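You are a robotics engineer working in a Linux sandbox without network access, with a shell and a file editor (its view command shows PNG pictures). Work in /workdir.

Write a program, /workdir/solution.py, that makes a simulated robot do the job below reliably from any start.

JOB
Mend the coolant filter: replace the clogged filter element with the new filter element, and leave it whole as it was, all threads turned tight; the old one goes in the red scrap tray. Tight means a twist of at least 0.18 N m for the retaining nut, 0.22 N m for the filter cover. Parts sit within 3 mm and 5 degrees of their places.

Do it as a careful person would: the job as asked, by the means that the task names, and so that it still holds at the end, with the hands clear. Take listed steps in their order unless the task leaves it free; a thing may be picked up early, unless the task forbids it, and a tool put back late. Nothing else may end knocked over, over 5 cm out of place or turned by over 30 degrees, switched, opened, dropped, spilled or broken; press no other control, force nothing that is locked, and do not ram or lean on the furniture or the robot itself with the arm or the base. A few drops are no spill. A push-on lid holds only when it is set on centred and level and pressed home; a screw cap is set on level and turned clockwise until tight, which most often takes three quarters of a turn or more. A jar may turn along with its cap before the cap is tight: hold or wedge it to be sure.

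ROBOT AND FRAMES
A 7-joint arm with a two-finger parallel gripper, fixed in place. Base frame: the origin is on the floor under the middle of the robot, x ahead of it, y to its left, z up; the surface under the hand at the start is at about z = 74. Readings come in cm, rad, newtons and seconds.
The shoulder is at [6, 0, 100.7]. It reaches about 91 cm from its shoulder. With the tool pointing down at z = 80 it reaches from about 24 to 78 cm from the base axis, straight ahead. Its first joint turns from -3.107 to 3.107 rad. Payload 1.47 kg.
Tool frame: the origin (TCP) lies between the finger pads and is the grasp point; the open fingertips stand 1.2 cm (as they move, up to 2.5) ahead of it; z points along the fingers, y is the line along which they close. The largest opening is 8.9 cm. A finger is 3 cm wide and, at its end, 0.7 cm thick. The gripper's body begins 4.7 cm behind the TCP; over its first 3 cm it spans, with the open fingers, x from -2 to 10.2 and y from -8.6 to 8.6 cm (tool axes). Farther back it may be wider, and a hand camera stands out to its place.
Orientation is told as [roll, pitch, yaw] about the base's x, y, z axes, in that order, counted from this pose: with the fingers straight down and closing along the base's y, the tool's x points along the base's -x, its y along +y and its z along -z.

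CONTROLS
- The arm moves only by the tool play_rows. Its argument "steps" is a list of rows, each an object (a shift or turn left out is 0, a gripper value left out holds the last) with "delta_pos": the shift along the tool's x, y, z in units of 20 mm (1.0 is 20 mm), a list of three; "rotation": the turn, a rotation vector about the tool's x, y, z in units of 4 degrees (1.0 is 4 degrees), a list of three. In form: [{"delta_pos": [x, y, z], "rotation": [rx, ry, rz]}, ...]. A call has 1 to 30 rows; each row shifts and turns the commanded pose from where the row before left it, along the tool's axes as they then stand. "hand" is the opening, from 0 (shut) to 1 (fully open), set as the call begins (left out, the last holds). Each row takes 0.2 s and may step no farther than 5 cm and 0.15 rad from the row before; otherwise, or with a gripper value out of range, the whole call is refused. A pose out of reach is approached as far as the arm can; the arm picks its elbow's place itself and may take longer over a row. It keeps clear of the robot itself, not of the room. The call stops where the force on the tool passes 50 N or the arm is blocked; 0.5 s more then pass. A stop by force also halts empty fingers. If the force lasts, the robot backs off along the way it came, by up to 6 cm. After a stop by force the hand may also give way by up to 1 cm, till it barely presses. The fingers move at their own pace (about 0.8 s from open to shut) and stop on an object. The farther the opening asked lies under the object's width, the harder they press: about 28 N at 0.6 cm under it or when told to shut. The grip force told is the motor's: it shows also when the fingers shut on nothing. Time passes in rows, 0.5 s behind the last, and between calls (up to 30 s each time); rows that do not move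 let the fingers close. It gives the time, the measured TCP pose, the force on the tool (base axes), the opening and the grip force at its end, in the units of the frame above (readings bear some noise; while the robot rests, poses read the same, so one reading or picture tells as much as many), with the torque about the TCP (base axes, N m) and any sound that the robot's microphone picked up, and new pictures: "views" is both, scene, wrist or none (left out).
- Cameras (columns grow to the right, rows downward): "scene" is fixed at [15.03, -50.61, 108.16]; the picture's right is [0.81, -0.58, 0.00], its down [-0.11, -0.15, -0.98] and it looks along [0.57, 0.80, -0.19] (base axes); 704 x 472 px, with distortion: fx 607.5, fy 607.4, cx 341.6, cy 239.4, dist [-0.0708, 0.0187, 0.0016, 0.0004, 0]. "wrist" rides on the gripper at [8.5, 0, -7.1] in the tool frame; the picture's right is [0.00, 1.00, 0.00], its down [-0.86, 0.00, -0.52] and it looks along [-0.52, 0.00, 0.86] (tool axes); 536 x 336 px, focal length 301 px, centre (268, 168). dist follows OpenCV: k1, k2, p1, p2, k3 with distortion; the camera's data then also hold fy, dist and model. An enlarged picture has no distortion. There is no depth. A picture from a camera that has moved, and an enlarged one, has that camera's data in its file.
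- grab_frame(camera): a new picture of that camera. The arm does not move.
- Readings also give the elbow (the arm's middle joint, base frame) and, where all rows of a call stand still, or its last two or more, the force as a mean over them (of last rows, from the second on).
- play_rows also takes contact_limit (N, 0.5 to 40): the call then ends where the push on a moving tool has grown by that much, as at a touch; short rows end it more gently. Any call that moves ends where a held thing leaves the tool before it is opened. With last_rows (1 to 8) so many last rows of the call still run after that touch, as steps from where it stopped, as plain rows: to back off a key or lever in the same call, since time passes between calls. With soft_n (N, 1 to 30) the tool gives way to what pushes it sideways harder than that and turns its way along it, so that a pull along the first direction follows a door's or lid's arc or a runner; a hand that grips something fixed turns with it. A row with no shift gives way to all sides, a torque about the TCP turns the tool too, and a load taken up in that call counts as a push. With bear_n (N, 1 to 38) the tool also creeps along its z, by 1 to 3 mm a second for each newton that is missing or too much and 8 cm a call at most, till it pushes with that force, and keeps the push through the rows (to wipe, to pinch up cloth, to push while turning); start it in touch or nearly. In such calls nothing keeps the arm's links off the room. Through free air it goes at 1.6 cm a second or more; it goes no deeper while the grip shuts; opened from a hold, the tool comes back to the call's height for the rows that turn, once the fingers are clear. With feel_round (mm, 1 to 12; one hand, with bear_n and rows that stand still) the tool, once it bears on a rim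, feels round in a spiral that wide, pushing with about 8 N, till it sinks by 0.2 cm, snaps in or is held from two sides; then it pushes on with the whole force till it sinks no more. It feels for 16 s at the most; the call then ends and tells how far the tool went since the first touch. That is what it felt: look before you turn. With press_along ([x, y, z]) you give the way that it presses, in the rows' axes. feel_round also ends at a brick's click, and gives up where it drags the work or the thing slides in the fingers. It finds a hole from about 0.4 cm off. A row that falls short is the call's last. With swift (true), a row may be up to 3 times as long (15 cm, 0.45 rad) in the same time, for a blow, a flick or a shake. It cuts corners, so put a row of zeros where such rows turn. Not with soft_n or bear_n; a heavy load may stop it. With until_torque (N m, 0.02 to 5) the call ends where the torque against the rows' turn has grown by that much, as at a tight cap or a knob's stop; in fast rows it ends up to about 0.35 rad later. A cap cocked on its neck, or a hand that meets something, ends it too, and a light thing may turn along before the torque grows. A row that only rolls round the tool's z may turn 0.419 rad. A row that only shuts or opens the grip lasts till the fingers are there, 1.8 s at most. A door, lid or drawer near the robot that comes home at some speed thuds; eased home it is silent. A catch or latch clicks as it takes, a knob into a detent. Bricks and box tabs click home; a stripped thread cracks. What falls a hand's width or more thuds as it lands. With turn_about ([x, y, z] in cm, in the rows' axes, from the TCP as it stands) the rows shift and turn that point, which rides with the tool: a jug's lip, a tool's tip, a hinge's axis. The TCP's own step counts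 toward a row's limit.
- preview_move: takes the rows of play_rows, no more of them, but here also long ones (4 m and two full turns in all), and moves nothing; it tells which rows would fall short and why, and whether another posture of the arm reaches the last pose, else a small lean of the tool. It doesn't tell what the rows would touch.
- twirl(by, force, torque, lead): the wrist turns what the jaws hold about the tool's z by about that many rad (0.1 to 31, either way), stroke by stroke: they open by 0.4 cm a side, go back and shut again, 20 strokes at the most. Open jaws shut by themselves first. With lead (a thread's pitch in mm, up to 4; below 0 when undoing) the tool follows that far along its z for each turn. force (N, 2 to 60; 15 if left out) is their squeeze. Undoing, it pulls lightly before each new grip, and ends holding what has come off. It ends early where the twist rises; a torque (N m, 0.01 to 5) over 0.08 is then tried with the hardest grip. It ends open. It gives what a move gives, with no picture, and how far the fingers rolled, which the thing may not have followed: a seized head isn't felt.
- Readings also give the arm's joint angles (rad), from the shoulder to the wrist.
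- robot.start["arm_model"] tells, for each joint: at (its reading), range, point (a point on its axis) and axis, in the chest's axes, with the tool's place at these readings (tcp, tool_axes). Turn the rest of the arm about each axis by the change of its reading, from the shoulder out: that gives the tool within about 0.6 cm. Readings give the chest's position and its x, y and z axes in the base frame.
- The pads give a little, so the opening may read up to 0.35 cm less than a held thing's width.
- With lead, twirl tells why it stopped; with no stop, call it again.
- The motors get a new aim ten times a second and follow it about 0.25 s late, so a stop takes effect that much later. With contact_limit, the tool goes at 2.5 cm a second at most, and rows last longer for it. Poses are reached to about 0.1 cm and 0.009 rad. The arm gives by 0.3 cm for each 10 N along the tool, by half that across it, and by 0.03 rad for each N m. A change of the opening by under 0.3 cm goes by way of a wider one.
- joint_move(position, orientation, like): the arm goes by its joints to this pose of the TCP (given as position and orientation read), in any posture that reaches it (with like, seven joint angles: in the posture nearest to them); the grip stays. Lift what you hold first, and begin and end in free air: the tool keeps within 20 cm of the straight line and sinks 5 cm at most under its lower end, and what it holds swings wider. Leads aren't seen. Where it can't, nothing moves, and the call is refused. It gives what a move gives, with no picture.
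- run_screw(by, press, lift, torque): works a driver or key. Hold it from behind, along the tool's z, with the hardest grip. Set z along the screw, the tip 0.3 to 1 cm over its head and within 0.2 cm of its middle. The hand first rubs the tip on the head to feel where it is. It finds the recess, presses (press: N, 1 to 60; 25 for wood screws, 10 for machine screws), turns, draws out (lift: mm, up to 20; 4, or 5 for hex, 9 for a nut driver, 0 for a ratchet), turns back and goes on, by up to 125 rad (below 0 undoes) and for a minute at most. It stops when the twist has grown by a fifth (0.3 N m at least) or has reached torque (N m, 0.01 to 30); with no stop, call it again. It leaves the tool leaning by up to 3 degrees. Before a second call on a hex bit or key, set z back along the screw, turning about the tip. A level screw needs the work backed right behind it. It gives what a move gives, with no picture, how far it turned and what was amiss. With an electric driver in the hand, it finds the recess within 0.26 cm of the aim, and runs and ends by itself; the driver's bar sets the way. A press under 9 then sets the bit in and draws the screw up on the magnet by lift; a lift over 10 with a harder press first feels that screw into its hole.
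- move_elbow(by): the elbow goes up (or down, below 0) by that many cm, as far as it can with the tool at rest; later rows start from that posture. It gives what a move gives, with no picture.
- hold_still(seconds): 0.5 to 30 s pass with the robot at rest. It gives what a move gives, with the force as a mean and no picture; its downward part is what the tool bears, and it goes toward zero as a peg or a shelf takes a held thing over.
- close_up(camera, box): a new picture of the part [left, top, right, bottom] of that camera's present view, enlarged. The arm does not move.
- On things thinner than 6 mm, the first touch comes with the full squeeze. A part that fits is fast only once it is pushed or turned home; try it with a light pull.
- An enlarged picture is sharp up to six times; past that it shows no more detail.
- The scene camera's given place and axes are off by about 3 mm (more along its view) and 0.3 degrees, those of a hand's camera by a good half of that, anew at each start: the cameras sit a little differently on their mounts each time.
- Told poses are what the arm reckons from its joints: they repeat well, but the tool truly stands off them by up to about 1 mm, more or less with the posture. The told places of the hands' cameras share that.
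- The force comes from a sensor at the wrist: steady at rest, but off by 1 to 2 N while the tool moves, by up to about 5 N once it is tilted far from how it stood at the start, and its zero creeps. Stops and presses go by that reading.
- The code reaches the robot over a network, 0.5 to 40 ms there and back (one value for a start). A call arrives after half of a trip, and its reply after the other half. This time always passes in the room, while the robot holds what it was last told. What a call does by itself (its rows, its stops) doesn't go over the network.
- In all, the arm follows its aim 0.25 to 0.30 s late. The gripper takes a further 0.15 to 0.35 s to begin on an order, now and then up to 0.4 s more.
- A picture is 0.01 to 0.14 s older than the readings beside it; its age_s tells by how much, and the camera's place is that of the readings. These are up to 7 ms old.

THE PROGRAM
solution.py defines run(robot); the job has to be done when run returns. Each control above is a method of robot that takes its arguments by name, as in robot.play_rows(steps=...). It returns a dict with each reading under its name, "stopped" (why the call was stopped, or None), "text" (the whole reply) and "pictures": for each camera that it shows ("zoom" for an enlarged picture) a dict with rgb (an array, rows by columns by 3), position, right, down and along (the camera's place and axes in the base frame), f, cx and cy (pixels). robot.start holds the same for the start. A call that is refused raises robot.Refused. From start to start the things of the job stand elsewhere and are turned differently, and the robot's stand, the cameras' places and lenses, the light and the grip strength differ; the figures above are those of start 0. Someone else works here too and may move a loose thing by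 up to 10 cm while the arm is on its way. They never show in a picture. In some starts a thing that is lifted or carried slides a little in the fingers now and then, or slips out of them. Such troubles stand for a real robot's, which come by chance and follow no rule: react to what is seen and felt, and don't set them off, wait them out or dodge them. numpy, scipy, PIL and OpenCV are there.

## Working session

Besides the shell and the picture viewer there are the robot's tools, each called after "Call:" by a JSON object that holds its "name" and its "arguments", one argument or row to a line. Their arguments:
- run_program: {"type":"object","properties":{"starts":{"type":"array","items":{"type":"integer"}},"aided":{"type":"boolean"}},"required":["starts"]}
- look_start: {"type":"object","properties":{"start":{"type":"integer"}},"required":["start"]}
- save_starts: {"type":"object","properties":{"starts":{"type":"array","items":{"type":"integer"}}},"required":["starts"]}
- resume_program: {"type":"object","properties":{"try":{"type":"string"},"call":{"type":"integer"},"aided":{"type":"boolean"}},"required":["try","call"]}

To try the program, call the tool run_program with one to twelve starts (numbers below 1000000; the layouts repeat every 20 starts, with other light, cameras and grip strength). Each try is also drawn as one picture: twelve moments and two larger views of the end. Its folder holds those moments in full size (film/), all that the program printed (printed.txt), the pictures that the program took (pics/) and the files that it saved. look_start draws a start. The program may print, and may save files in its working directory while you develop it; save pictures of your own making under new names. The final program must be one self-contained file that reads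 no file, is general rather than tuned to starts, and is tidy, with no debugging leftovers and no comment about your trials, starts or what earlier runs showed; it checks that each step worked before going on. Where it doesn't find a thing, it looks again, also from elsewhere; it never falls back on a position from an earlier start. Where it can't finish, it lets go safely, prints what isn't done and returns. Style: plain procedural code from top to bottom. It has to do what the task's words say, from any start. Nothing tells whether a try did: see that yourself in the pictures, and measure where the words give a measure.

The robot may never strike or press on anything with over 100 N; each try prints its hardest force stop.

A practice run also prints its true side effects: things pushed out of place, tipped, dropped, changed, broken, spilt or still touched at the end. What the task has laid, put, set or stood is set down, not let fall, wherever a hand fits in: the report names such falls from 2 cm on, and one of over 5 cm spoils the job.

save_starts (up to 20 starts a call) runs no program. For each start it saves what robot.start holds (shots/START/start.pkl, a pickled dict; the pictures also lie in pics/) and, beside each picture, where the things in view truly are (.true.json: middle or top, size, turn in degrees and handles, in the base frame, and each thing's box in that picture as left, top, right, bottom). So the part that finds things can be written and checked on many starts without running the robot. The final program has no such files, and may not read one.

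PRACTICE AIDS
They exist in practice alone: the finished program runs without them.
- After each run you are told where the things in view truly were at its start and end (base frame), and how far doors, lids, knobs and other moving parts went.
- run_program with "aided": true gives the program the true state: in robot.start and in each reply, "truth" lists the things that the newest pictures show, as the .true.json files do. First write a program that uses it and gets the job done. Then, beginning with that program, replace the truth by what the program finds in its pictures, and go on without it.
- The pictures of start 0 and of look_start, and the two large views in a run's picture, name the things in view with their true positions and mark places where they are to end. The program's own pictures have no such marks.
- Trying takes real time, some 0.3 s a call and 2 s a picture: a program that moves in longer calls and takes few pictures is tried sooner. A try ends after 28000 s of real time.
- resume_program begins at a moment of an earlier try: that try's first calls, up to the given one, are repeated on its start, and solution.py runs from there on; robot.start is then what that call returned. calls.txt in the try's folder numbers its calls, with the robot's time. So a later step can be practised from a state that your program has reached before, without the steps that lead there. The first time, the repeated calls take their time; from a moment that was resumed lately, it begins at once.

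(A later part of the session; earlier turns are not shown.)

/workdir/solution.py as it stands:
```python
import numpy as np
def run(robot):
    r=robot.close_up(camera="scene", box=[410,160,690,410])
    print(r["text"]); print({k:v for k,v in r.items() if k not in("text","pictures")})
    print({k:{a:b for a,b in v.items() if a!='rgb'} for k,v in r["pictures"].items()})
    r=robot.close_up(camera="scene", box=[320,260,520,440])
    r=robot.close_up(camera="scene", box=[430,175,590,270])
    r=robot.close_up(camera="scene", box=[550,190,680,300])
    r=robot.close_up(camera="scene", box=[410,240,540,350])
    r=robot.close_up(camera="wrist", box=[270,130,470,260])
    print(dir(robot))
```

View /workdir/pics/z.png

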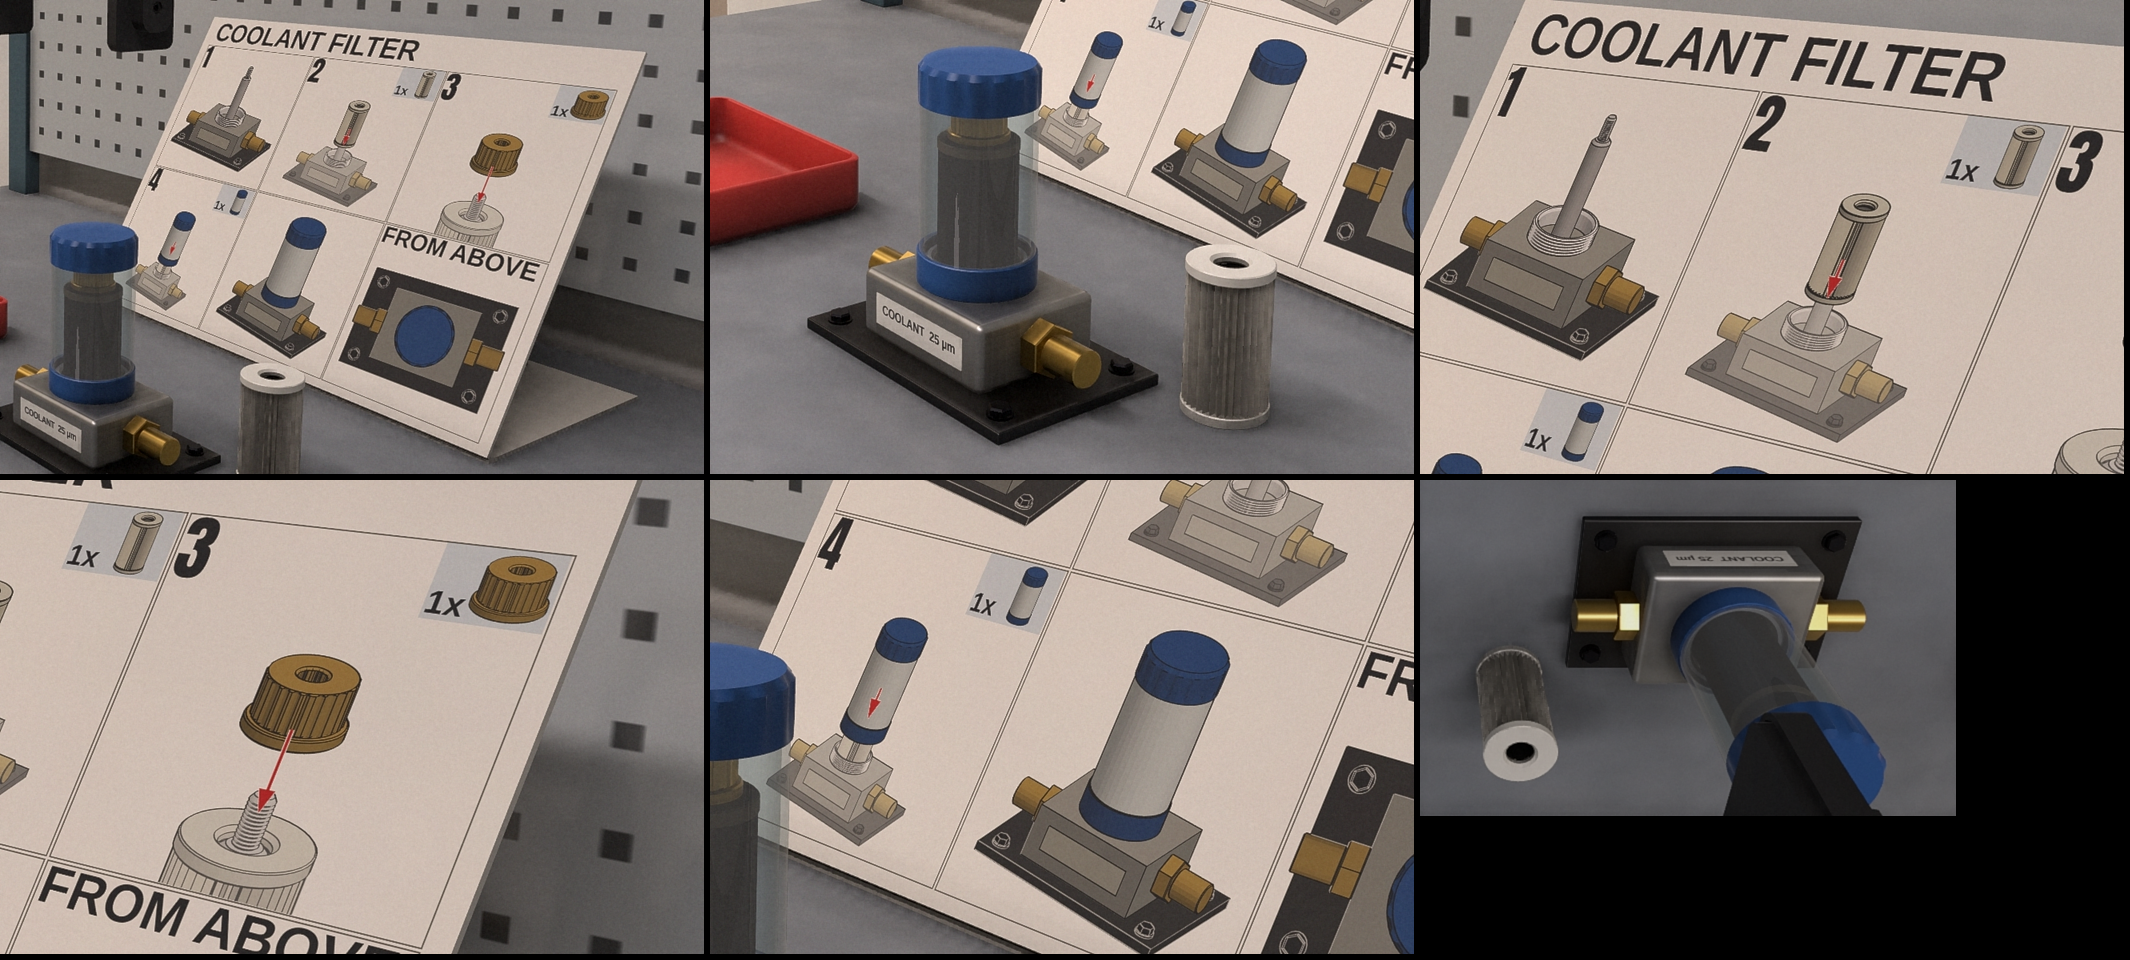

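```bash
cd /workdir; mkdir -p dev; cat > dev/lib.py <<'EOF'
import numpy as np
from scipy.spatial.transform import Rotation as Rot
DOWN = np.diag([-1.0, 1.0, -1.0])
S = {}
def note(r, tag=""):
    if "position" in r: S["r"] = r
    if tag: print("---", tag, "|", r["text"].replace("\n", " | "))
    return r
def brief(r, tag=""):
    S["r"] = r
    print(tag, "t",r["time"],"p",r["position"],"o",r["orientation"],"F",r["force"],"T",r["ft_torque"],"op",r["opening"],"gf",r["gripper_force"],"j7",r["joint angles"][6],"stop",r["stopped"], [k for k in r if k not in ("time","position","orientation","force","ft_torque","opening","gripper_force","joint angles","elbow","chest position","chest axes","stopped","text","pictures","truth")])
    return r
def pose():
    r = S["r"]
    return np.array(r["position"], float), Rot.from_euler("xyz", r["orientation"]).as_matrix() @ DOWN
def down(yaw): return Rot.from_euler("z", yaw).as_matrix() @ DOWN
def rows_to(p1, R1, step=3.0, turn=0.14):
    p0, R0 = pose()
    rv = Rot.from_matrix(R0.T @ R1).as_rotvec()
    d = np.array(p1, float) - p0
    n = int(max(1, np.ceil(np.linalg.norm(d) / step), np.ceil(np.linalg.norm(rv) / turn)))
    rows = []; R = R0
    for i in range(n):
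        rows.append({"delta_pos": list(R.T @ d / n / 2.0), "rotation": list(np.degrees(rv / n) / 4)})
        R = R @ Rot.from_rotvec(rv / n).as_matrix()
    return rows
def go(robot, p, yaw, step=3.0, tag="go", **kw):
    R = down(yaw) if np.isscalar(yaw) else yaw
    rows = rows_to(p, R, step)
    for i in range(0, len(rows), 30):
        r = brief(robot.play_rows(steps=rows[i:i+30], **kw), tag)
        if r["stopped"]: break
    return r
def grip(robot, w, tag="grip", **kw):
    return brief(robot.play_rows(steps=[{}], hand=w, **kw), tag)
def truth(r, name):
    for t in r["truth"]:
        if t["name"] == name: return t
def show(robot):
    r = robot.grab_frame(camera="scene")
    for t in r["truth"]: print("   T", t["name"], t.get("centre", t.get("top")), t["yaw"], t.get("tilt"))
    return r
def proj(pic, P):
    d = np.array(P, float) - pic["position"]
    z = d @ pic["along"]
    return np.array([pic["cx"] + pic["f"] * (d @ pic["right"]) / z, pic["cy"] + pic["f"] * (d @ pic["down"]) / z])
def zoom(robot, P, half=60):
    u, v = proj(S["scene"], P)
    return robot.close_up(camera="scene", box=[int(u-half*1.5), int(v-half), int(u+half*1.5), int(v+half)])
EOF
cat > dev/e1.py <<'EOF'
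def run(robot):
    S["r"] = robot.start; S["scene"]=robot.start["pictures"]["scene"]
    c = np.array(truth(robot.start, "filter cover")["centre"])
    go(robot, [c[0], c[1], 100], 0, views="wrist")
    go(robot, [c[0], c[1], 94], 0, views="wrist")
    go(robot, [c[0], c[1], 88.5], 0, step=1.5, views="wrist")
    grip(robot, 0, views="both")
    zoom(robot, c)
    show(robot)
    r = note(robot.twirl(by=-3.0, force=30, lead=-3), "twirl")
    show(robot)
    zoom(robot, c)
EOF
cat dev/lib.py dev/e1.py > solution.py
```

```text
(no output)
```

Call:
{"name": "run_program", "arguments": {
  "starts": [0],
  "aided": true
}}

```text
start 0: the program ran to its end; ended at 27 s after 9 calls; force stops 0; side effects: none; picture: runs/003_start0/film.png
truly, at the start (base frame, cm): filter element middle [67.7, -5.9, 77.6], turned -109.0 degrees; retaining nut middle [62.0, 5.0, 86.1], turned -90.0 degrees; filter cover middle [62.0, 5.0, 83.5], turned -90.0 degrees; clogged filter element middle [62.0, 5.0, 81.6], turned -90.0 degrees; red scrap tray top [63.0, 33.0, 74.4], turned -90.0 degrees
truly, at the end (base frame, cm): filter element middle [67.7, -5.9, 77.6], turned -109.0 degrees; retaining nut middle [62.0, 5.0, 86.1], turned -90.0 degrees; filter cover middle [62.0, 5.0, 83.6], turned 83.0 degrees; clogged filter element middle [62.0, 5.0, 81.6], turned -90.0 degrees; red scrap tray top [63.0, 33.0, 74.4], turned -90.0 degrees; leaflet middle [91.2, 7.8, 87.3], turned -92.0 degrees; scrap tray middle [63.0, 33.0, 75.7], turned -90.0 degrees
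go t 3.5 p [61.92, 4.96, 99.94] o [-0.002, 0.002, 0.0] F [-0.3, 0.1, -0.1] T [-0.03, -0.04, 0.0] op 8.87 gf 0.0 j7 2.611 stop None ["joints allow a turn about the tool's z of"]
go t 4.5 p [62.03, 5.09, 94.05] o [0.0, 0.0, 0.002] F [0.4, 0.0, 0.1] T [-0.02, 0.07, 0.0] op 8.87 gf 0.1 j7 2.574 stop None ["joints allow a turn about the tool's z of"]
go t 5.8 p [61.95, 5.0, 88.5] o [0.0, 0.002, 0.002] F [0.3, 0.2, 0.1] T [-0.04, 0.06, 0.0] op 8.87 gf 0.0 j7 2.548 stop None ["joints allow a turn about the tool's z of"]
grip t 7.9 p [61.93, 5.03, 88.56] o [0.002, 0.0, 0.002] F [-3.2, 1.7, 3.0] T [-0.01, 0.01, 0.0] op 5.87 gf 28.3 j7 2.548 stop None ['mean force', "joints allow a turn about the tool's z of"]
   T filter element [67.7, -5.9, 77.6] -109.0 0
   T retaining nut [62.0, 5.0, 86.1] -90.0 0
   T filter cover [62.0, 5.0, 83.5] -90.0 0
   T clogged filter element [62.0, 5.0, 81.6] -90.0 0
   T red scrap tray [63.0, 33.0, 74.4] -90.0 None
   T leaflet [91.2, 7.8, 87.3] -92.0 0
   T scrap tray [63.0, 33.0, 75.7] -90.0 0
--- twirl | time: 27.3 | position: [62.02, 5.04, 88.69] | orientation: [0.002, 0.003, 2.994] | force: [-0.1, 0.0, 0.5] | mean force: [-0.19, 0.03, 0.35] | ft_torque: [0.0, -0.01, 0.0] | opening: 7.24 | gripper_force: 0.1 | joint angles: [-2.075, -0.881, 1.822, 1.716, 0.892, 1.283, -0.307] | elbow: [21.78, 18.11, 118.3] | chest position: [0.0, -0.02, 100.71] | chest axes: [[1.0, 0.0, 0.0], [0.0, 1.0, 0.0], [0.0, 0.0, 1.0]] | fingers rolled: -3.002 | strokes: 3
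   T filter element [67.7, -5.9, 77.6] -109.0 0
   T retaining nut [62.0, 5.0, 86.1] -90.0 0
   T filter cover [62.0, 5.0, 83.6] 83.0 0
   T clogged filter element [62.0, 5.0, 81.6] -90.0 0
   T red scrap tray [63.0, 33.0, 74.4] -90.0 None
   T leaflet [91.2, 7.8, 87.3] -92.0 0
   T scrap tray [63.0, 33.0, 75.7] -90.0 0
```

View /workdir/runs/003_start0/film.png

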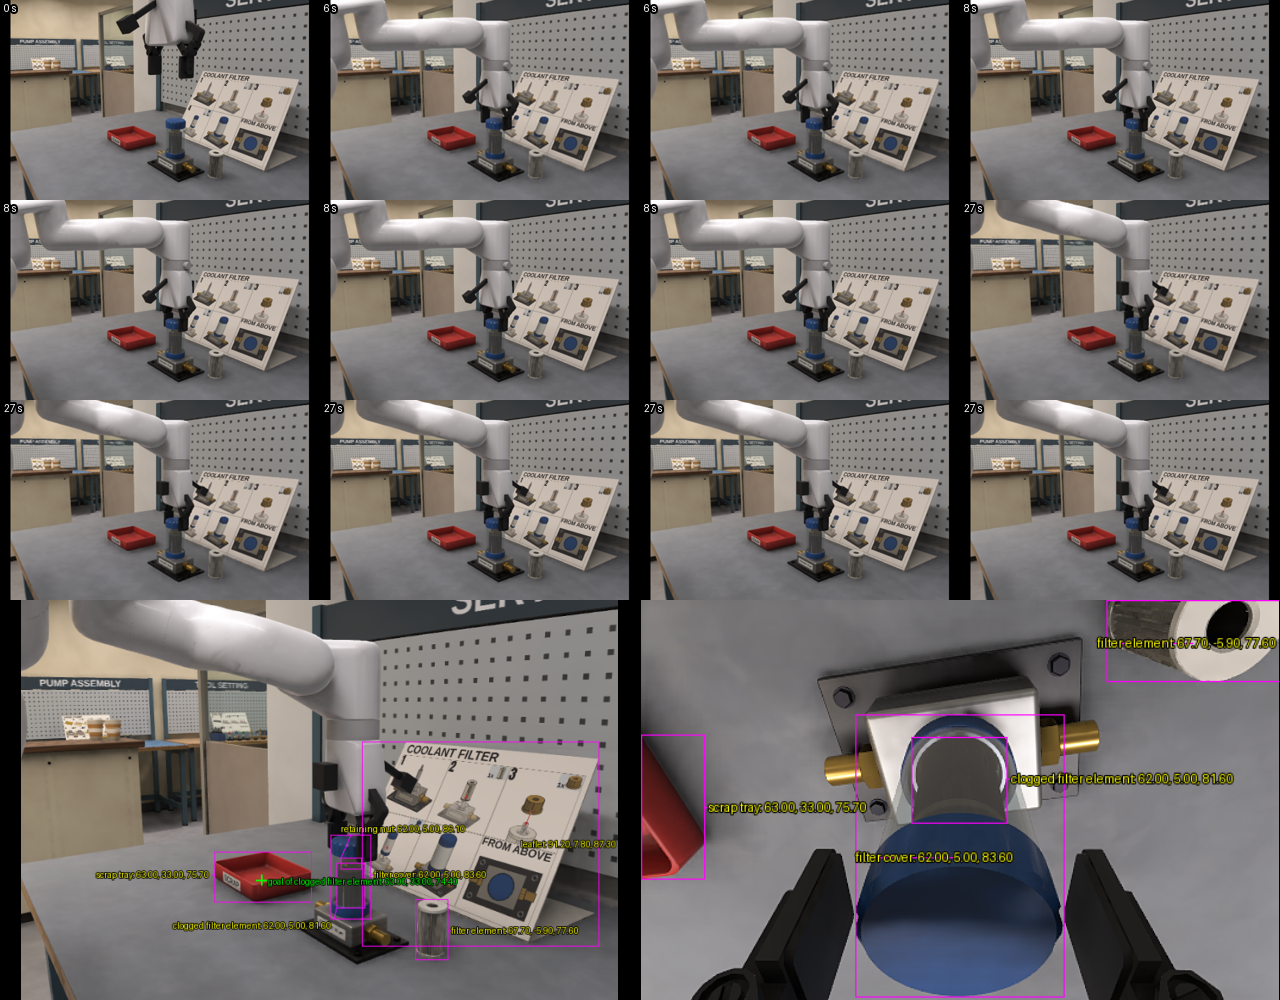

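```bash
cd /workdir; cat > dev/mont.py <<'EOF'
import sys,cv2,glob,numpy as np,os
# usage: mont.py out cols width files...
out,cols,w=sys.argv[1],int(sys.argv[2]),int(sys.argv[3])
fs=sys.argv[4:]
h=int(w*0.675)
rows=(len(fs)+cols-1)//cols
c=np.zeros((rows*h,cols*w,3),np.uint8)
for k,f in enumerate(fs):
    i=cv2.imread(f); s=min(w/i.shape[1],h/i.shape[0]); i=cv2.resize(i,None,fx=s,fy=s,interpolation=cv2.INTER_AREA)[:h,:w]
    cv2.putText(i,f.split('/')[-3][:14]+' '+os.path.basename(f)[:-4] if f.count('/')>1 else f,(3,14),0,0.45,(0,255,255),1)
    c[(k//cols)*h:(k//cols)*h+i.shape[0],(k%cols)*w:(k%cols)*w+i.shape[1]]=i
cv2.imwrite(out,c)
EOF
python3 dev/mont.py pics/z.png 3 536 $(ls runs/003_start0/pics/*.png | grep -v scene | tail -n +2); cat runs/003_start0/calls.txt
```

```text
1 3.5 s play_rows
2 4.5 s play_rows
3 5.8 s play_rows
4 7.9 s play_rows
5 8.0 s close_up
6 8.0 s grab_frame
7 27.3 s twirl
8 27.3 s grab_frame
9 27.4 s close_up
```

View /workdir/pics/z.png

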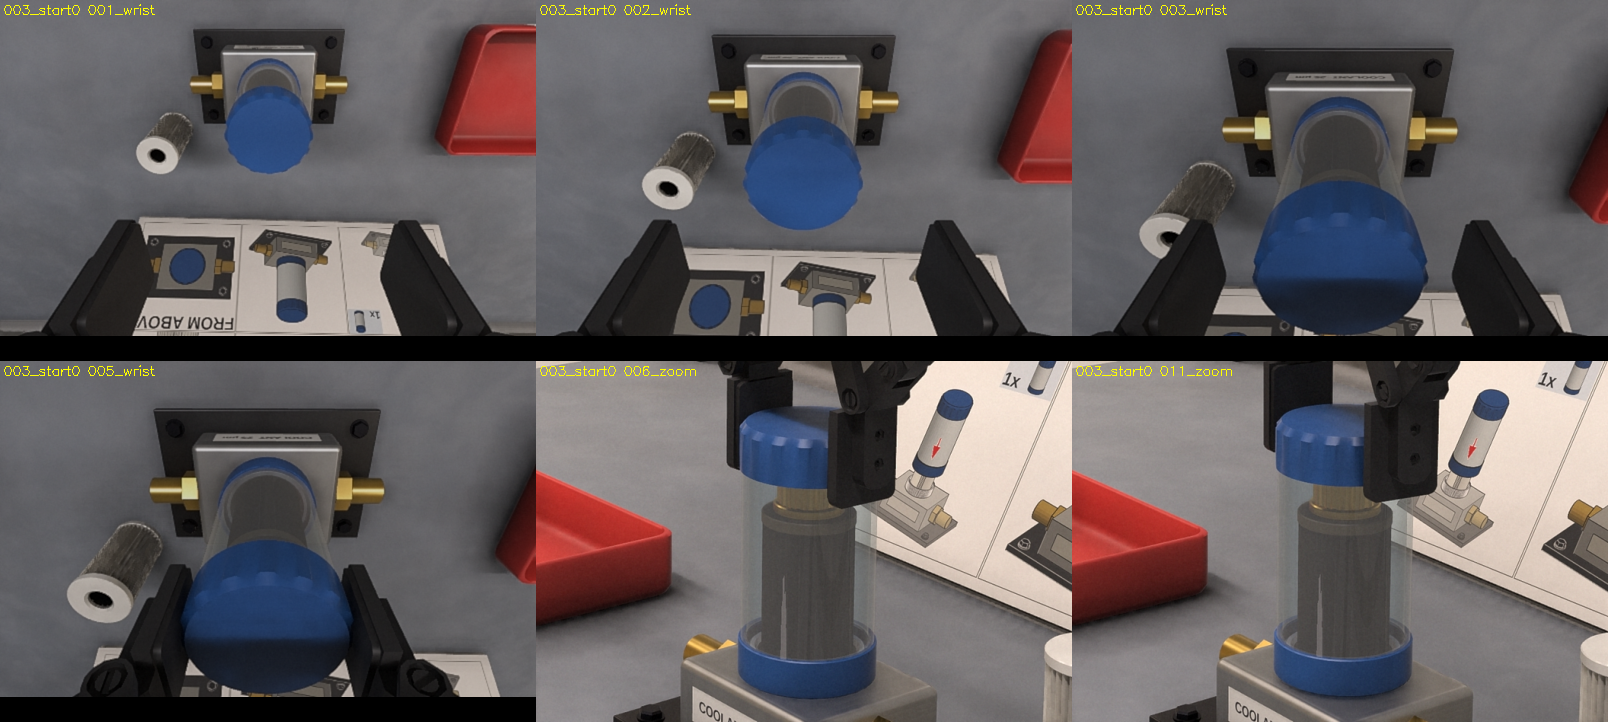

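```bash
cd /workdir; cat > dev/e1.py <<'EOF'
def run(robot):
    S["r"] = robot.start; 
    print(robot.start["text"])
    S["scene"]=robot.grab_frame(camera="scene")["pictures"]["scene"]
    c = np.array([62,5,83.5])
    r = note(robot.twirl(by=-20.0, force=30, lead=-3), "twirl")
    show(robot)
    zoom(robot, c)
    r = note(robot.play_rows(steps=[{}]), "x")
EOF
cat dev/lib.py dev/e1.py > solution.py
```

```text
(no output)
```

Call:
{"name": "resume_program", "arguments": {
  "try": "003_start0",
  "call": 7,
  "aided": true
}}

```text
start 0: the program ran to its end; ended at 94 s after 5 calls; force stops 0; side effects: none; picture: runs/004_start0/film.png
truly, at the start (base frame, cm): filter element middle [67.7, -5.9, 77.6], turned -109.0 degrees; retaining nut middle [62.0, 5.0, 86.1], turned -90.0 degrees; filter cover middle [62.0, 5.0, 83.5], turned -90.0 degrees; clogged filter element middle [62.0, 5.0, 81.6], turned -90.0 degrees; red scrap tray top [63.0, 33.0, 74.4], turned -90.0 degrees
truly, at the end (base frame, cm): filter element middle [67.7, -5.9, 77.6], turned -109.0 degrees; retaining nut middle [62.0, 5.0, 86.1], turned -90.0 degrees; filter cover middle [62.0, 5.0, 84.1], turned -117.0 degrees; clogged filter element middle [62.0, 5.0, 81.6], turned -90.0 degrees; red scrap tray top [63.0, 33.0, 74.4], turned -90.0 degrees; leaflet middle [91.2, 7.8, 87.3], turned -92.0 degrees; scrap tray middle [63.0, 33.0, 75.7], turned -90.0 degrees
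time: 27.3
position: [62.04, 5.04, 88.69]
orientation: [0.002, 0.003, 2.993]
force: [-0.1, 0.0, 0.5]
mean force: [-0.19, 0.03, 0.35]
ft_torque: [0.0, -0.01, 0.0]
opening: 7.24
gripper_force: 0.0
joint angles: [-2.075, -0.881, 1.822, 1.716, 0.892, 1.283, -0.307]
elbow: [21.79, 18.1, 118.28]
chest position: [0.0, -0.02, 100.71]
chest axes: [[1.0, 0.0, 0.0], [0.0, 1.0, 0.0], [0.0, 0.0, 1.0]]
fingers rolled: -3.002
strokes: 3
--- twirl | time: 93.4 | position: [62.01, 5.04, 89.39] | orientation: [0.014, 0.002, -0.494] | force: [-0.1, 0.1, 0.4] | mean force: [-0.02, 0.14, 0.39] | ft_torque: [-0.03, 0.0, 0.0] | opening: 7.24 | gripper_force: 0.1 | joint angles: [-2.253, -0.585, 2.162, 1.747, 0.553, 1.103, -2.918] | elbow: [21.1, 11.71, 123.5] | chest position: [0.0, -0.02, 100.71] | chest axes: [[1.0, 0.0, 0.0], [0.0, 1.0, 0.0], [0.0, 0.0, 1.0]] | fingers rolled: -15.359 | strokes: 6
   T filter element [67.7, -5.9, 77.6] -109.0 0
   T retaining nut [62.0, 5.0, 86.1] -90.0 0
   T filter cover [62.0, 5.0, 84.1] -117.0 0
   T clogged filter element [62.0, 5.0, 81.6] -90.0 0
   T red scrap tray [63.0, 33.0, 74.4] -90.0 None
   T leaflet [91.2, 7.8, 87.3] -92.0 0
   T scrap tray [63.0, 33.0, 75.7] -90.0 0
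--- x | time: 94.2 | position: [62.01, 5.04, 89.39] | orientation: [0.014, 0.002, -0.494] | force: [-0.1, 0.0, 0.4] | mean force: [-0.08, 0.09, 0.4] | ft_torque: [-0.01, -0.01, 0.0] | opening: 7.24 | gripper_force: 0.0 | joint angles: [-2.253, -0.585, 2.162, 1.747, 0.553, 1.103, -2.918] | elbow: [21.1, 11.71, 123.5] | joints allow a turn about the tool's z of: [6.283, -0.175] | chest position: [0.0, -0.02, 100.71] | chest axes: [[1.0, 0.0, 0.0], [0.0, 1.0, 0.0], [0.0, 0.0, 1.0]]
```

```bash
cd /workdir; ls runs/004_start0/pics; python3 dev/mont.py pics/z.png 2 704 runs/003_start0/pics/011_zoom.png runs/004_start0/pics/*zoom.png
```

```text
011_scene.json
011_scene.png
014_scene.json
014_scene.png
015_zoom.json
015_zoom.png
```

View /workdir/pics/z.png

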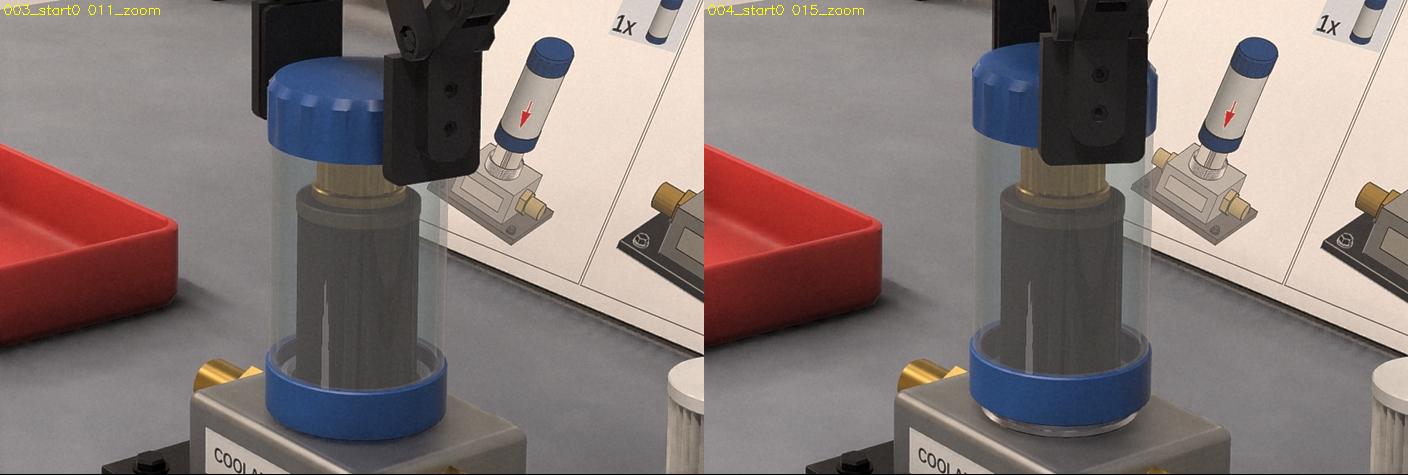

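```bash
cd /workdir; cat >> dev/lib.py <<'EOF'
def yaw_now():
    return S["r"]["orientation"][2]
def spin(robot, ang, rise=0.0, rate=0.4, tag="spin", **kw):
    n = int(np.ceil(abs(ang) / rate))
    rows = [{"delta_pos": [0, 0, -rise / n / 2], "rotation": [0, 0, -np.degrees(ang / n) / 4]}] * n
    return brief(robot.play_rows(steps=rows, **kw), tag)
def shift(robot, d, n=1, tag="shift", still=0, **kw):
    p, R = pose()
    return brief(robot.play_rows(steps=[{"delta_pos": list(R.T @ np.array(d, float) / n / 2)}] * n + [{}]*still, **kw), tag)
def one(robot, name):
    r = robot.grab_frame(camera="wrist")
    t = truth(r, name)
    print("   T", name, t and (t["centre"], t["yaw"], t["tilt"]))
EOF
cat > dev/e1.py <<'EOF'
def run(robot):
    S["r"] = robot.start; 
    c = np.array([62,5,83.5])
    grip(robot, 0.85)
    go(robot, [62,5,88.8], 0.5)
    grip(robot, 0)
    for i in range(4):
        spin(robot, 0.05)
    spin(robot, 4.8, rise=0.15)
    one(robot, "filter cover")
    for k in range(5):
        r=shift(robot, [0,0,0.25], still=2)
        shift(robot, [0,0,-0.25], still=2)
        if r["force"][2] > -3: break
        grip(robot, 0.8)
        spin(robot, -5.0)
        grip(robot, 0)
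        spin(robot, 2.5, rise=0.08)
        spin(robot, 2.5, rise=0.08)
        one(robot, "filter cover")
    S["scene"]=robot.grab_frame(camera="scene")["pictures"]["scene"]
    zoom(robot, c)
EOF
cat dev/lib.py dev/e1.py > solution.py
```

```text
(no output)
```

Call:
{"name": "resume_program", "arguments": {
  "try": "003_start0",
  "call": 4,
  "aided": true
}}

```text
start 0: the program ran to its end; ended at 34 s after 21 calls; force stops 0; side effects: filter cover is still touched; picture: runs/005_start0/film.png
truly, at the start (base frame, cm): filter element middle [67.7, -5.9, 77.6], turned -109.0 degrees; retaining nut middle [62.0, 5.0, 86.1], turned -90.0 degrees; filter cover middle [62.0, 5.0, 83.5], turned -90.0 degrees; clogged filter element middle [62.0, 5.0, 81.6], turned -90.0 degrees; red scrap tray top [63.0, 33.0, 74.4], turned -90.0 degrees
truly, at the end (base frame, cm): filter element middle [67.7, -5.9, 77.6], turned -109.0 degrees; retaining nut middle [62.0, 5.0, 86.1], turned -90.0 degrees; filter cover middle [62.0, 5.0, 83.8], turned 124.0 degrees; clogged filter element middle [62.0, 5.0, 81.6], turned -90.0 degrees; red scrap tray top [63.0, 33.0, 74.4], turned -90.0 degrees; leaflet middle [91.2, 7.8, 87.3], turned -92.0 degrees; scrap tray middle [63.0, 33.0, 75.7], turned -90.0 degrees
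0.001, 0.583] F [-2.8, 1.9, 0.8] T [-0.05, -0.01, -0.39] op 5.83 gf 27.6 j7 1.984 stop None ["joints allow a turn about the tool's z of"]
spin t 15.4 p [62.0, 5.02, 88.7] o [0.002, -0.002, 0.634] F [-2.8, 2.0, 1.0] T [-0.09, -0.04, -0.37] op 5.83 gf 27.9 j7 1.934 stop None ["joints allow a turn about the tool's z of"]
spin t 16.1 p [62.0, 5.02, 88.7] o [0.002, -0.002, 0.688] F [-2.7, 2.0, 0.4] T [-0.1, -0.04, -0.32] op 5.83 gf 28.1 j7 1.881 stop None ["joints allow a turn about the tool's z of"]
spin t 19.1 p [61.97, 5.03, 88.87] o [0.002, 0.0, -0.784] F [-1.4, 2.6, 1.2] T [-0.02, -0.02, -0.04] op 5.83 gf 27.7 j7 -2.641 stop None ["joints allow a turn about the tool's z of"]
   T filter cover ([62.0, 5.0, 83.7], -163.0, 0)
shift t 20.2 p [61.97, 5.03, 88.87] o [0.002, 0.0, -0.784] F [0.7, 2.6, -3.0] T [-0.02, -0.04, 0.01] op 5.83 gf 27.5 j7 -2.641 stop None ['mean force', "joints allow a turn about the tool's z of"]
shift t 21.4 p [61.97, 5.03, 88.87] o [0.002, 0.0, -0.784] F [-1.0, 2.8, 0.7] T [-0.02, 0.0, 0.02] op 5.83 gf 28.1 j7 -2.641 stop None ['mean force', "joints allow a turn about the tool's z of"]
grip t 22.5 p [62.03, 4.92, 88.85] o [0.002, 0.0, -0.789] F [0.0, 0.0, 0.2] T [0.01, 0.01, 0.0] op 7.12 gf 0.1 j7 -2.639 stop None ['mean force', "joints allow a turn about the tool's z of"]
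spin t 25.7 p [62.01, 4.93, 88.8] o [0.002, -0.005, 0.492] F [-0.1, 0.2, -0.3] T [-0.04, -0.01, 0.0] op 7.12 gf 0.1 j7 2.065 stop None ["joints allow a turn about the tool's z of"]
grip t 27.6 p [61.99, 5.02, 88.85] o [0.002, -0.005, 0.495] F [-1.3, 2.9, 0.6] T [-0.07, -0.01, -0.04] op 5.76 gf 27.9 j7 2.061 stop None ['mean force', "joints allow a turn about the tool's z of"]
spin t 29.6 p [62.0, 5.02, 88.92] o [0.002, 0.0, 2.997] F [-1.7, 3.6, 0.5] T [-0.03, -0.03, -0.05] op 5.76 gf 27.4 j7 -0.337 stop None ["joints allow a turn about the tool's z of"]
spin t 31.5 p [62.0, 5.03, 89.01] o [0.002, 0.0, -0.786] F [-1.7, 3.0, 0.8] T [-0.08, -0.08, -0.05] op 5.76 gf 27.6 j7 -2.644 stop None ["joints allow a turn about the tool's z of"]
   T filter cover ([62.0, 5.0, 83.8], 123.0, 0)
shift t 32.7 p [62.0, 5.03, 89.02] o [0.002, 0.0, -0.782] F [0.4, 2.9, -2.7] T [-0.06, -0.09, -0.02] op 5.76 gf 28.0 j7 -2.648 stop None ['mean force', "joints allow a turn about the tool's z of"]
shift t 33.8 p [62.0, 5.03, 89.01] o [0.002, 0.0, -0.782] F [-1.2, 3.0, 0.4] T [-0.05, -0.02, -0.03] op 5.76 gf 27.8 j7 -2.648 stop None ['mean force', "joints allow a turn about the tool's z of"]
```

```bash
cd /workdir; cut -c1-170 runs/005_start0/printed.txt | head -8; sed -i 's/,"stop",r\["stopped"\], \[k for k in r if k not in ("time"/,"stop",r["stopped"], [(k,r[k]) for k in r if k not in ("joints allow a turn about the tool'"'"'s z of","time"/' dev/lib.py; grep -n '"stop"' dev/lib.py | cut -c1-400
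```

```text
grip t 9.7 p [61.94, 5.04, 88.57] o [0.002, 0.0, 0.002] F [0.1, 0.0, 0.4] T [-0.01, 0.02, 0.0] op 7.56 gf 0.2 j7 2.548 stop None ['mean force', "joints allow a turn about
go t 11.0 p [62.06, 4.91, 88.69] o [-0.002, -0.001, 0.501] F [0.0, 0.3, 0.4] T [-0.04, 0.0, 0.01] op 7.56 gf 0.0 j7 2.061 stop None ["joints allow a turn about the tool's
grip t 13.1 p [62.0, 5.02, 88.69] o [0.002, -0.002, 0.497] F [-3.3, 1.5, 0.4] T [-0.05, -0.06, -0.01] op 5.83 gf 27.7 j7 2.065 stop None ['mean force', "joints allow a tu
spin t 13.9 p [62.0, 5.02, 88.69] o [0.002, -0.002, 0.53] F [-2.9, 1.9, 0.8] T [-0.02, -0.03, -0.4] op 5.83 gf 27.0 j7 2.035 stop None ["joints allow a turn about the too
spin t 14.6 p [62.0, 5.02, 88.69] o [0.001, -0.001, 0.583] F [-2.8, 1.9, 0.8] T [-0.05, -0.01, -0.39] op 5.83 gf 27.6 j7 1.984 stop None ["joints allow a turn about the t
spin t 15.4 p [62.0, 5.02, 88.7] o [0.002, -0.002, 0.634] F [-2.8, 2.0, 1.0] T [-0.09, -0.04, -0.37] op 5.83 gf 27.9 j7 1.934 stop None ["joints allow a turn about the to
spin t 16.1 p [62.0, 5.02, 88.7] o [0.002, -0.002, 0.688] F [-2.7, 2.0, 0.4] T [-0.1, -0.04, -0.32] op 5.83 gf 28.1 j7 1.881 stop None ["joints allow a turn about the too
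spin t 19.1 p [61.97, 5.03, 88.87] o [0.002, 0.0, -0.784] F [-1.4, 2.6, 1.2] T [-0.02, -0.02, -0.04] op 5.83 gf 27.7 j7 -2.641 stop None ["joints allow a turn about the t
11:    print(tag, "t",r["time"],"p",r["position"],"o",r["orientation"],"F",r["force"],"T",r["ft_torque"],"op",r["opening"],"gf",r["gripper_force"],"j7",r["joint angles"][6],"stop",r["stopped"], [(k,r[k]) for k in r if k not in ("joints allow a turn about the tool's z of","time","position","orientation","force","ft_torque","opening","gripper_force","joint angles","elbow","chest position","chest axe
```

```bash
cd /workdir; cat > dev/e1.py <<'EOF'
def run(robot):
    S["r"] = robot.start; 
    c = np.array([62,5,83.5])
    for k in range(6):
        grip(robot, 0.8)
        spin(robot, -5.0)
        grip(robot, 0)
        for j in range(4):
            r=spin(robot, 1.25, rise=0.04+(0.15 if j==0 else 0))
        one(robot, "filter cover")
        z=r["position"][2]
        r=shift(robot, [0,0,0.25], still=2)
        if r["position"][2]-z > 0.12: break
        shift(robot, [0,0,-0.40], still=2)
    S["scene"]=robot.grab_frame(camera="scene")["pictures"]["scene"]
    zoom(robot, c)
    shift(robot, [0,0,2], n=4, still=2)
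    zoom(robot, c)
    shift(robot, [0,0,9], n=9, still=2, views="both")
    zoom(robot, c)
    one(robot, "filter cover")
EOF
cat dev/lib.py dev/e1.py > solution.py; tail -3 runs/005_start0/calls.txt
```

```text
23 33.8 s play_rows
24 33.8 s grab_frame
25 33.8 s close_up
```

Call:
{"name": "resume_program", "arguments": {
  "try": "005_start0",
  "call": 23,
  "aided": true
}}

```text
start 0: the program ran to its end; ended at 66 s after 26 calls; force stops 0; side effects: filter cover is still touched; picture: runs/006_start0/film.png
truly, at the start (base frame, cm): filter element middle [67.7, -5.9, 77.6], turned -109.0 degrees; retaining nut middle [62.0, 5.0, 86.1], turned -90.0 degrees; filter cover middle [62.0, 5.0, 83.5], turned -90.0 degrees; clogged filter element middle [62.0, 5.0, 81.6], turned -90.0 degrees; red scrap tray top [63.0, 33.0, 74.4], turned -90.0 degrees
truly, at the end (base frame, cm): filter element middle [67.7, -5.9, 77.6], turned -109.0 degrees; retaining nut middle [62.0, 5.0, 86.1], turned -90.0 degrees; filter cover middle [61.9, 4.9, 95.5], turned -24.0 degrees; clogged filter element middle [62.0, 5.0, 81.6], turned -90.0 degrees; red scrap tray top [63.0, 33.0, 74.4], turned -90.0 degrees; leaflet middle [91.2, 7.8, 87.3], turned -92.0 degrees; scrap tray middle [63.0, 33.0, 75.7], turned -90.0 degrees
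one []
spin t 42.5 p [62.03, 5.02, 89.11] o [-0.002, 0.002, 2.997] F [-1.6, 2.9, -1.0] T [-0.04, -0.01, -0.03] op 5.83 gf 27.2 j7 -0.342 stop None []
spin t 43.8 p [62.0, 5.03, 89.17] o [-0.002, 0.002, -2.033] F [-1.0, 3.8, -1.3] T [0.1, 0.23, -0.05] op 5.83 gf 27.7 j7 -1.503 stop None []
spin t 45.2 p [61.97, 5.02, 89.21] o [-0.002, 0.0, -0.788] F [-1.4, 3.3, -1.8] T [-0.01, -0.01, -0.03] op 5.83 gf 27.8 j7 -2.642 stop None []
   T filter cover ([62.0, 5.0, 84.0], 50.0, 0)
shift t 46.3 p [61.97, 5.02, 89.21] o [-0.002, 0.0, -0.788] F [0.6, 3.2, -5.5] T [0.0, -0.05, -0.03] op 5.83 gf 27.9 j7 -2.642 stop None [('mean force', [0.52, 3.31, -5.54])]
shift t 47.5 p [61.97, 5.02, 89.21] o [-0.002, 0.0, -0.788] F [-2.1, 3.4, -0.2] T [-0.01, 0.02, -0.04] op 5.83 gf 27.4 j7 -2.642 stop None [('mean force', [-1.98, 3.44, -0.33])]
grip t 49.5 p [61.97, 5.02, 89.22] o [-0.002, 0.0, -0.783] F [0.1, 0.3, 0.2] T [-0.04, 0.0, 0.0] op 7.12 gf 0.1 j7 -2.646 stop None [('mean force', [-0.46, 0.47, 0.1])]
spin t 52.6 p [62.04, 4.94, 89.13] o [-0.007, 0.0, 0.489] F [0.3, 0.2, 0.2] T [-0.02, 0.05, 0.01] op 7.12 gf 0.1 j7 2.07 stop None []
grip t 54.5 p [62.01, 5.05, 89.21] o [-0.002, -0.002, 0.492] F [-1.6, 2.4, 0.7] T [0.0, -0.04, -0.02] op 5.87 gf 27.8 j7 2.068 stop None [('mean force', [-1.34, 1.73, 0.7])]
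spin t 55.8 p [61.99, 5.07, 89.25] o [-0.002, -0.002, 1.745] F [-0.6, 3.1, -1.4] T [-0.04, -0.03, -0.04] op 5.87 gf 27.9 j7 0.853 stop None []
spin t 57.2 p [61.97, 5.02, 89.31] o [-0.002, 0.0, 2.995] F [-1.7, 3.2, -1.0] T [-0.06, -0.08, -0.03] op 5.87 gf 27.6 j7 -0.34 stop None []
spin t 58.5 p [61.99, 5.0, 89.35] o [-0.002, 0.0, -2.04] F [-2.5, 2.5, -0.8] T [0.0, -0.05, -0.03] op 5.87 gf 27.6 j7 -1.497 stop None []
spin t 59.9 p [62.06, 4.92, 89.44] o [0.0, 0.004, -0.792] F [-0.2, 0.7, -0.7] T [0.03, 0.01, -0.01] op 5.87 gf 27.3 j7 -2.642 stop None []
   T filter cover ([62.0, 5.0, 84.2], -23.0, 0)
shift t 61.0 p [62.07, 4.96, 89.71] o [-0.002, 0.001, -0.794] F [-0.3, -0.3, -0.9] T [0.03, -0.05, -0.01] op 5.87 gf 27.9 j7 -2.635 stop None [('mean force', [-0.3, -0.01, -0.8])]
shift t 62.8 p [62.06, 4.92, 91.75] o [-0.002, 0.001, -0.794] F [0.1, 0.2, -1.0] T [-0.03, 0.02, 0.0] op 5.87 gf 28.1 j7 -2.621 stop None [('mean force', [-0.01, 0.18, -0.92])]
shift t 65.6 p [61.97, 4.92, 100.71] o [-0.002, 0.001, -0.794] F [-0.1, 0.3, -0.8] T [-0.06, 0.0, 0.0] op 5.87 gf 28.2 j7 -2.569 stop None [('mean force', [-0.28, 0.24, -0.62])]
   T filter cover ([61.9, 4.9, 95.5], -24.0, 0)
```

```bash
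cd /workdir; ls runs/006_start0/pics/*.png; tail -4 runs/006_start0/calls.txt; python3 dev/mont.py pics/z.png 2 704 runs/006_start0/pics/*zoom.png $(ls runs/006_start0/pics/*wrist.png | tail -1)
```

```text
runs/006_start0/pics/040_wrist.png
runs/006_start0/pics/053_wrist.png
runs/006_start0/pics/055_scene.png
runs/006_start0/pics/056_zoom.png
runs/006_start0/pics/058_zoom.png
runs/006_start0/pics/059_scene.png
runs/006_start0/pics/059_wrist.png
runs/006_start0/pics/060_zoom.png
runs/006_start0/pics/061_wrist.png
46 62.8 s close_up
47 65.6 s play_rows
48 65.6 s close_up
49 65.6 s grab_frame
```

View /workdir/pics/z.png

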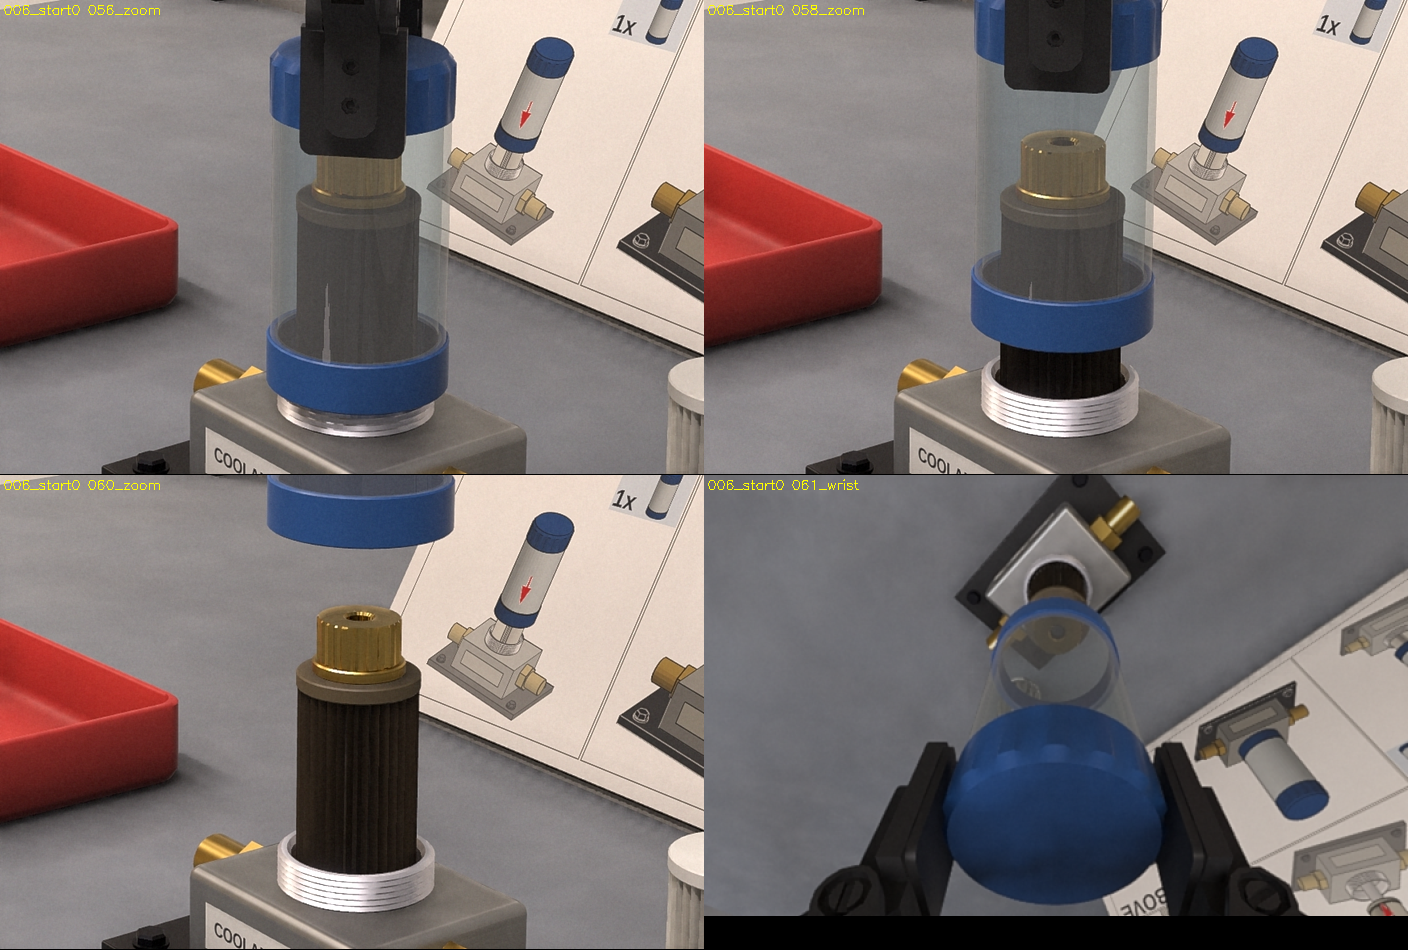

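```bash
cd /workdir; cat > dev/e1.py <<'EOF'
def run(robot):
    S["r"] = robot.start; 
    c = np.array([62,5,83.5])
    S["scene"]=robot.grab_frame(camera="scene")["pictures"]["scene"]
    go(robot, [46,20,100.7], -0.8)
    go(robot, [46,20,85.5], -0.8)
    shift(robot, [0,0,-1.5], n=15, contact_limit=3)
    grip(robot, 0.9)
    shift(robot, [0,0,10], n=3)
    spin(robot, -5.0)
    go(robot, [62,5,96], 0.5, views="wrist")
    go(robot, [62,5,92], 0.5, views="wrist", hand=0.5)
    go(robot, [62,5,88.2], 0.5, step=1)
    go(robot, [62,5,88.2], 0.5, step=1)
    go(robot, [62,5,88.2], 0.5, step=1)
    grip(robot, 0, views="wrist")
    zoom(robot, [62,5,86], 25)
    for i in range(4):
        spin(robot, 0.05)
    spin(robot, 4.8, rise=0.1)
    for k in range(8):
        one(robot, "retaining nut")
        z=S["r"]["position"][2]
        r=shift(robot, [0,0,0.3], still=2)
        if r["position"][2]-z > 0.15: break
        shift(robot, [0,0,-0.3])
        grip(robot, 0.45)
        spin(robot, -5.0)
        grip(robot, 0)
        spin(robot, 2.5, rise=0.05)
        spin(robot, 2.5, rise=0.05)
    zoom(robot, [62,5,86], 25)
    shift(robot, [0,0,2], n=4, still=2, views="wrist")
    zoom(robot, [62,5,86], 25)
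EOF
cat dev/lib.py dev/e1.py > solution.py
```

```text
(no output)
```

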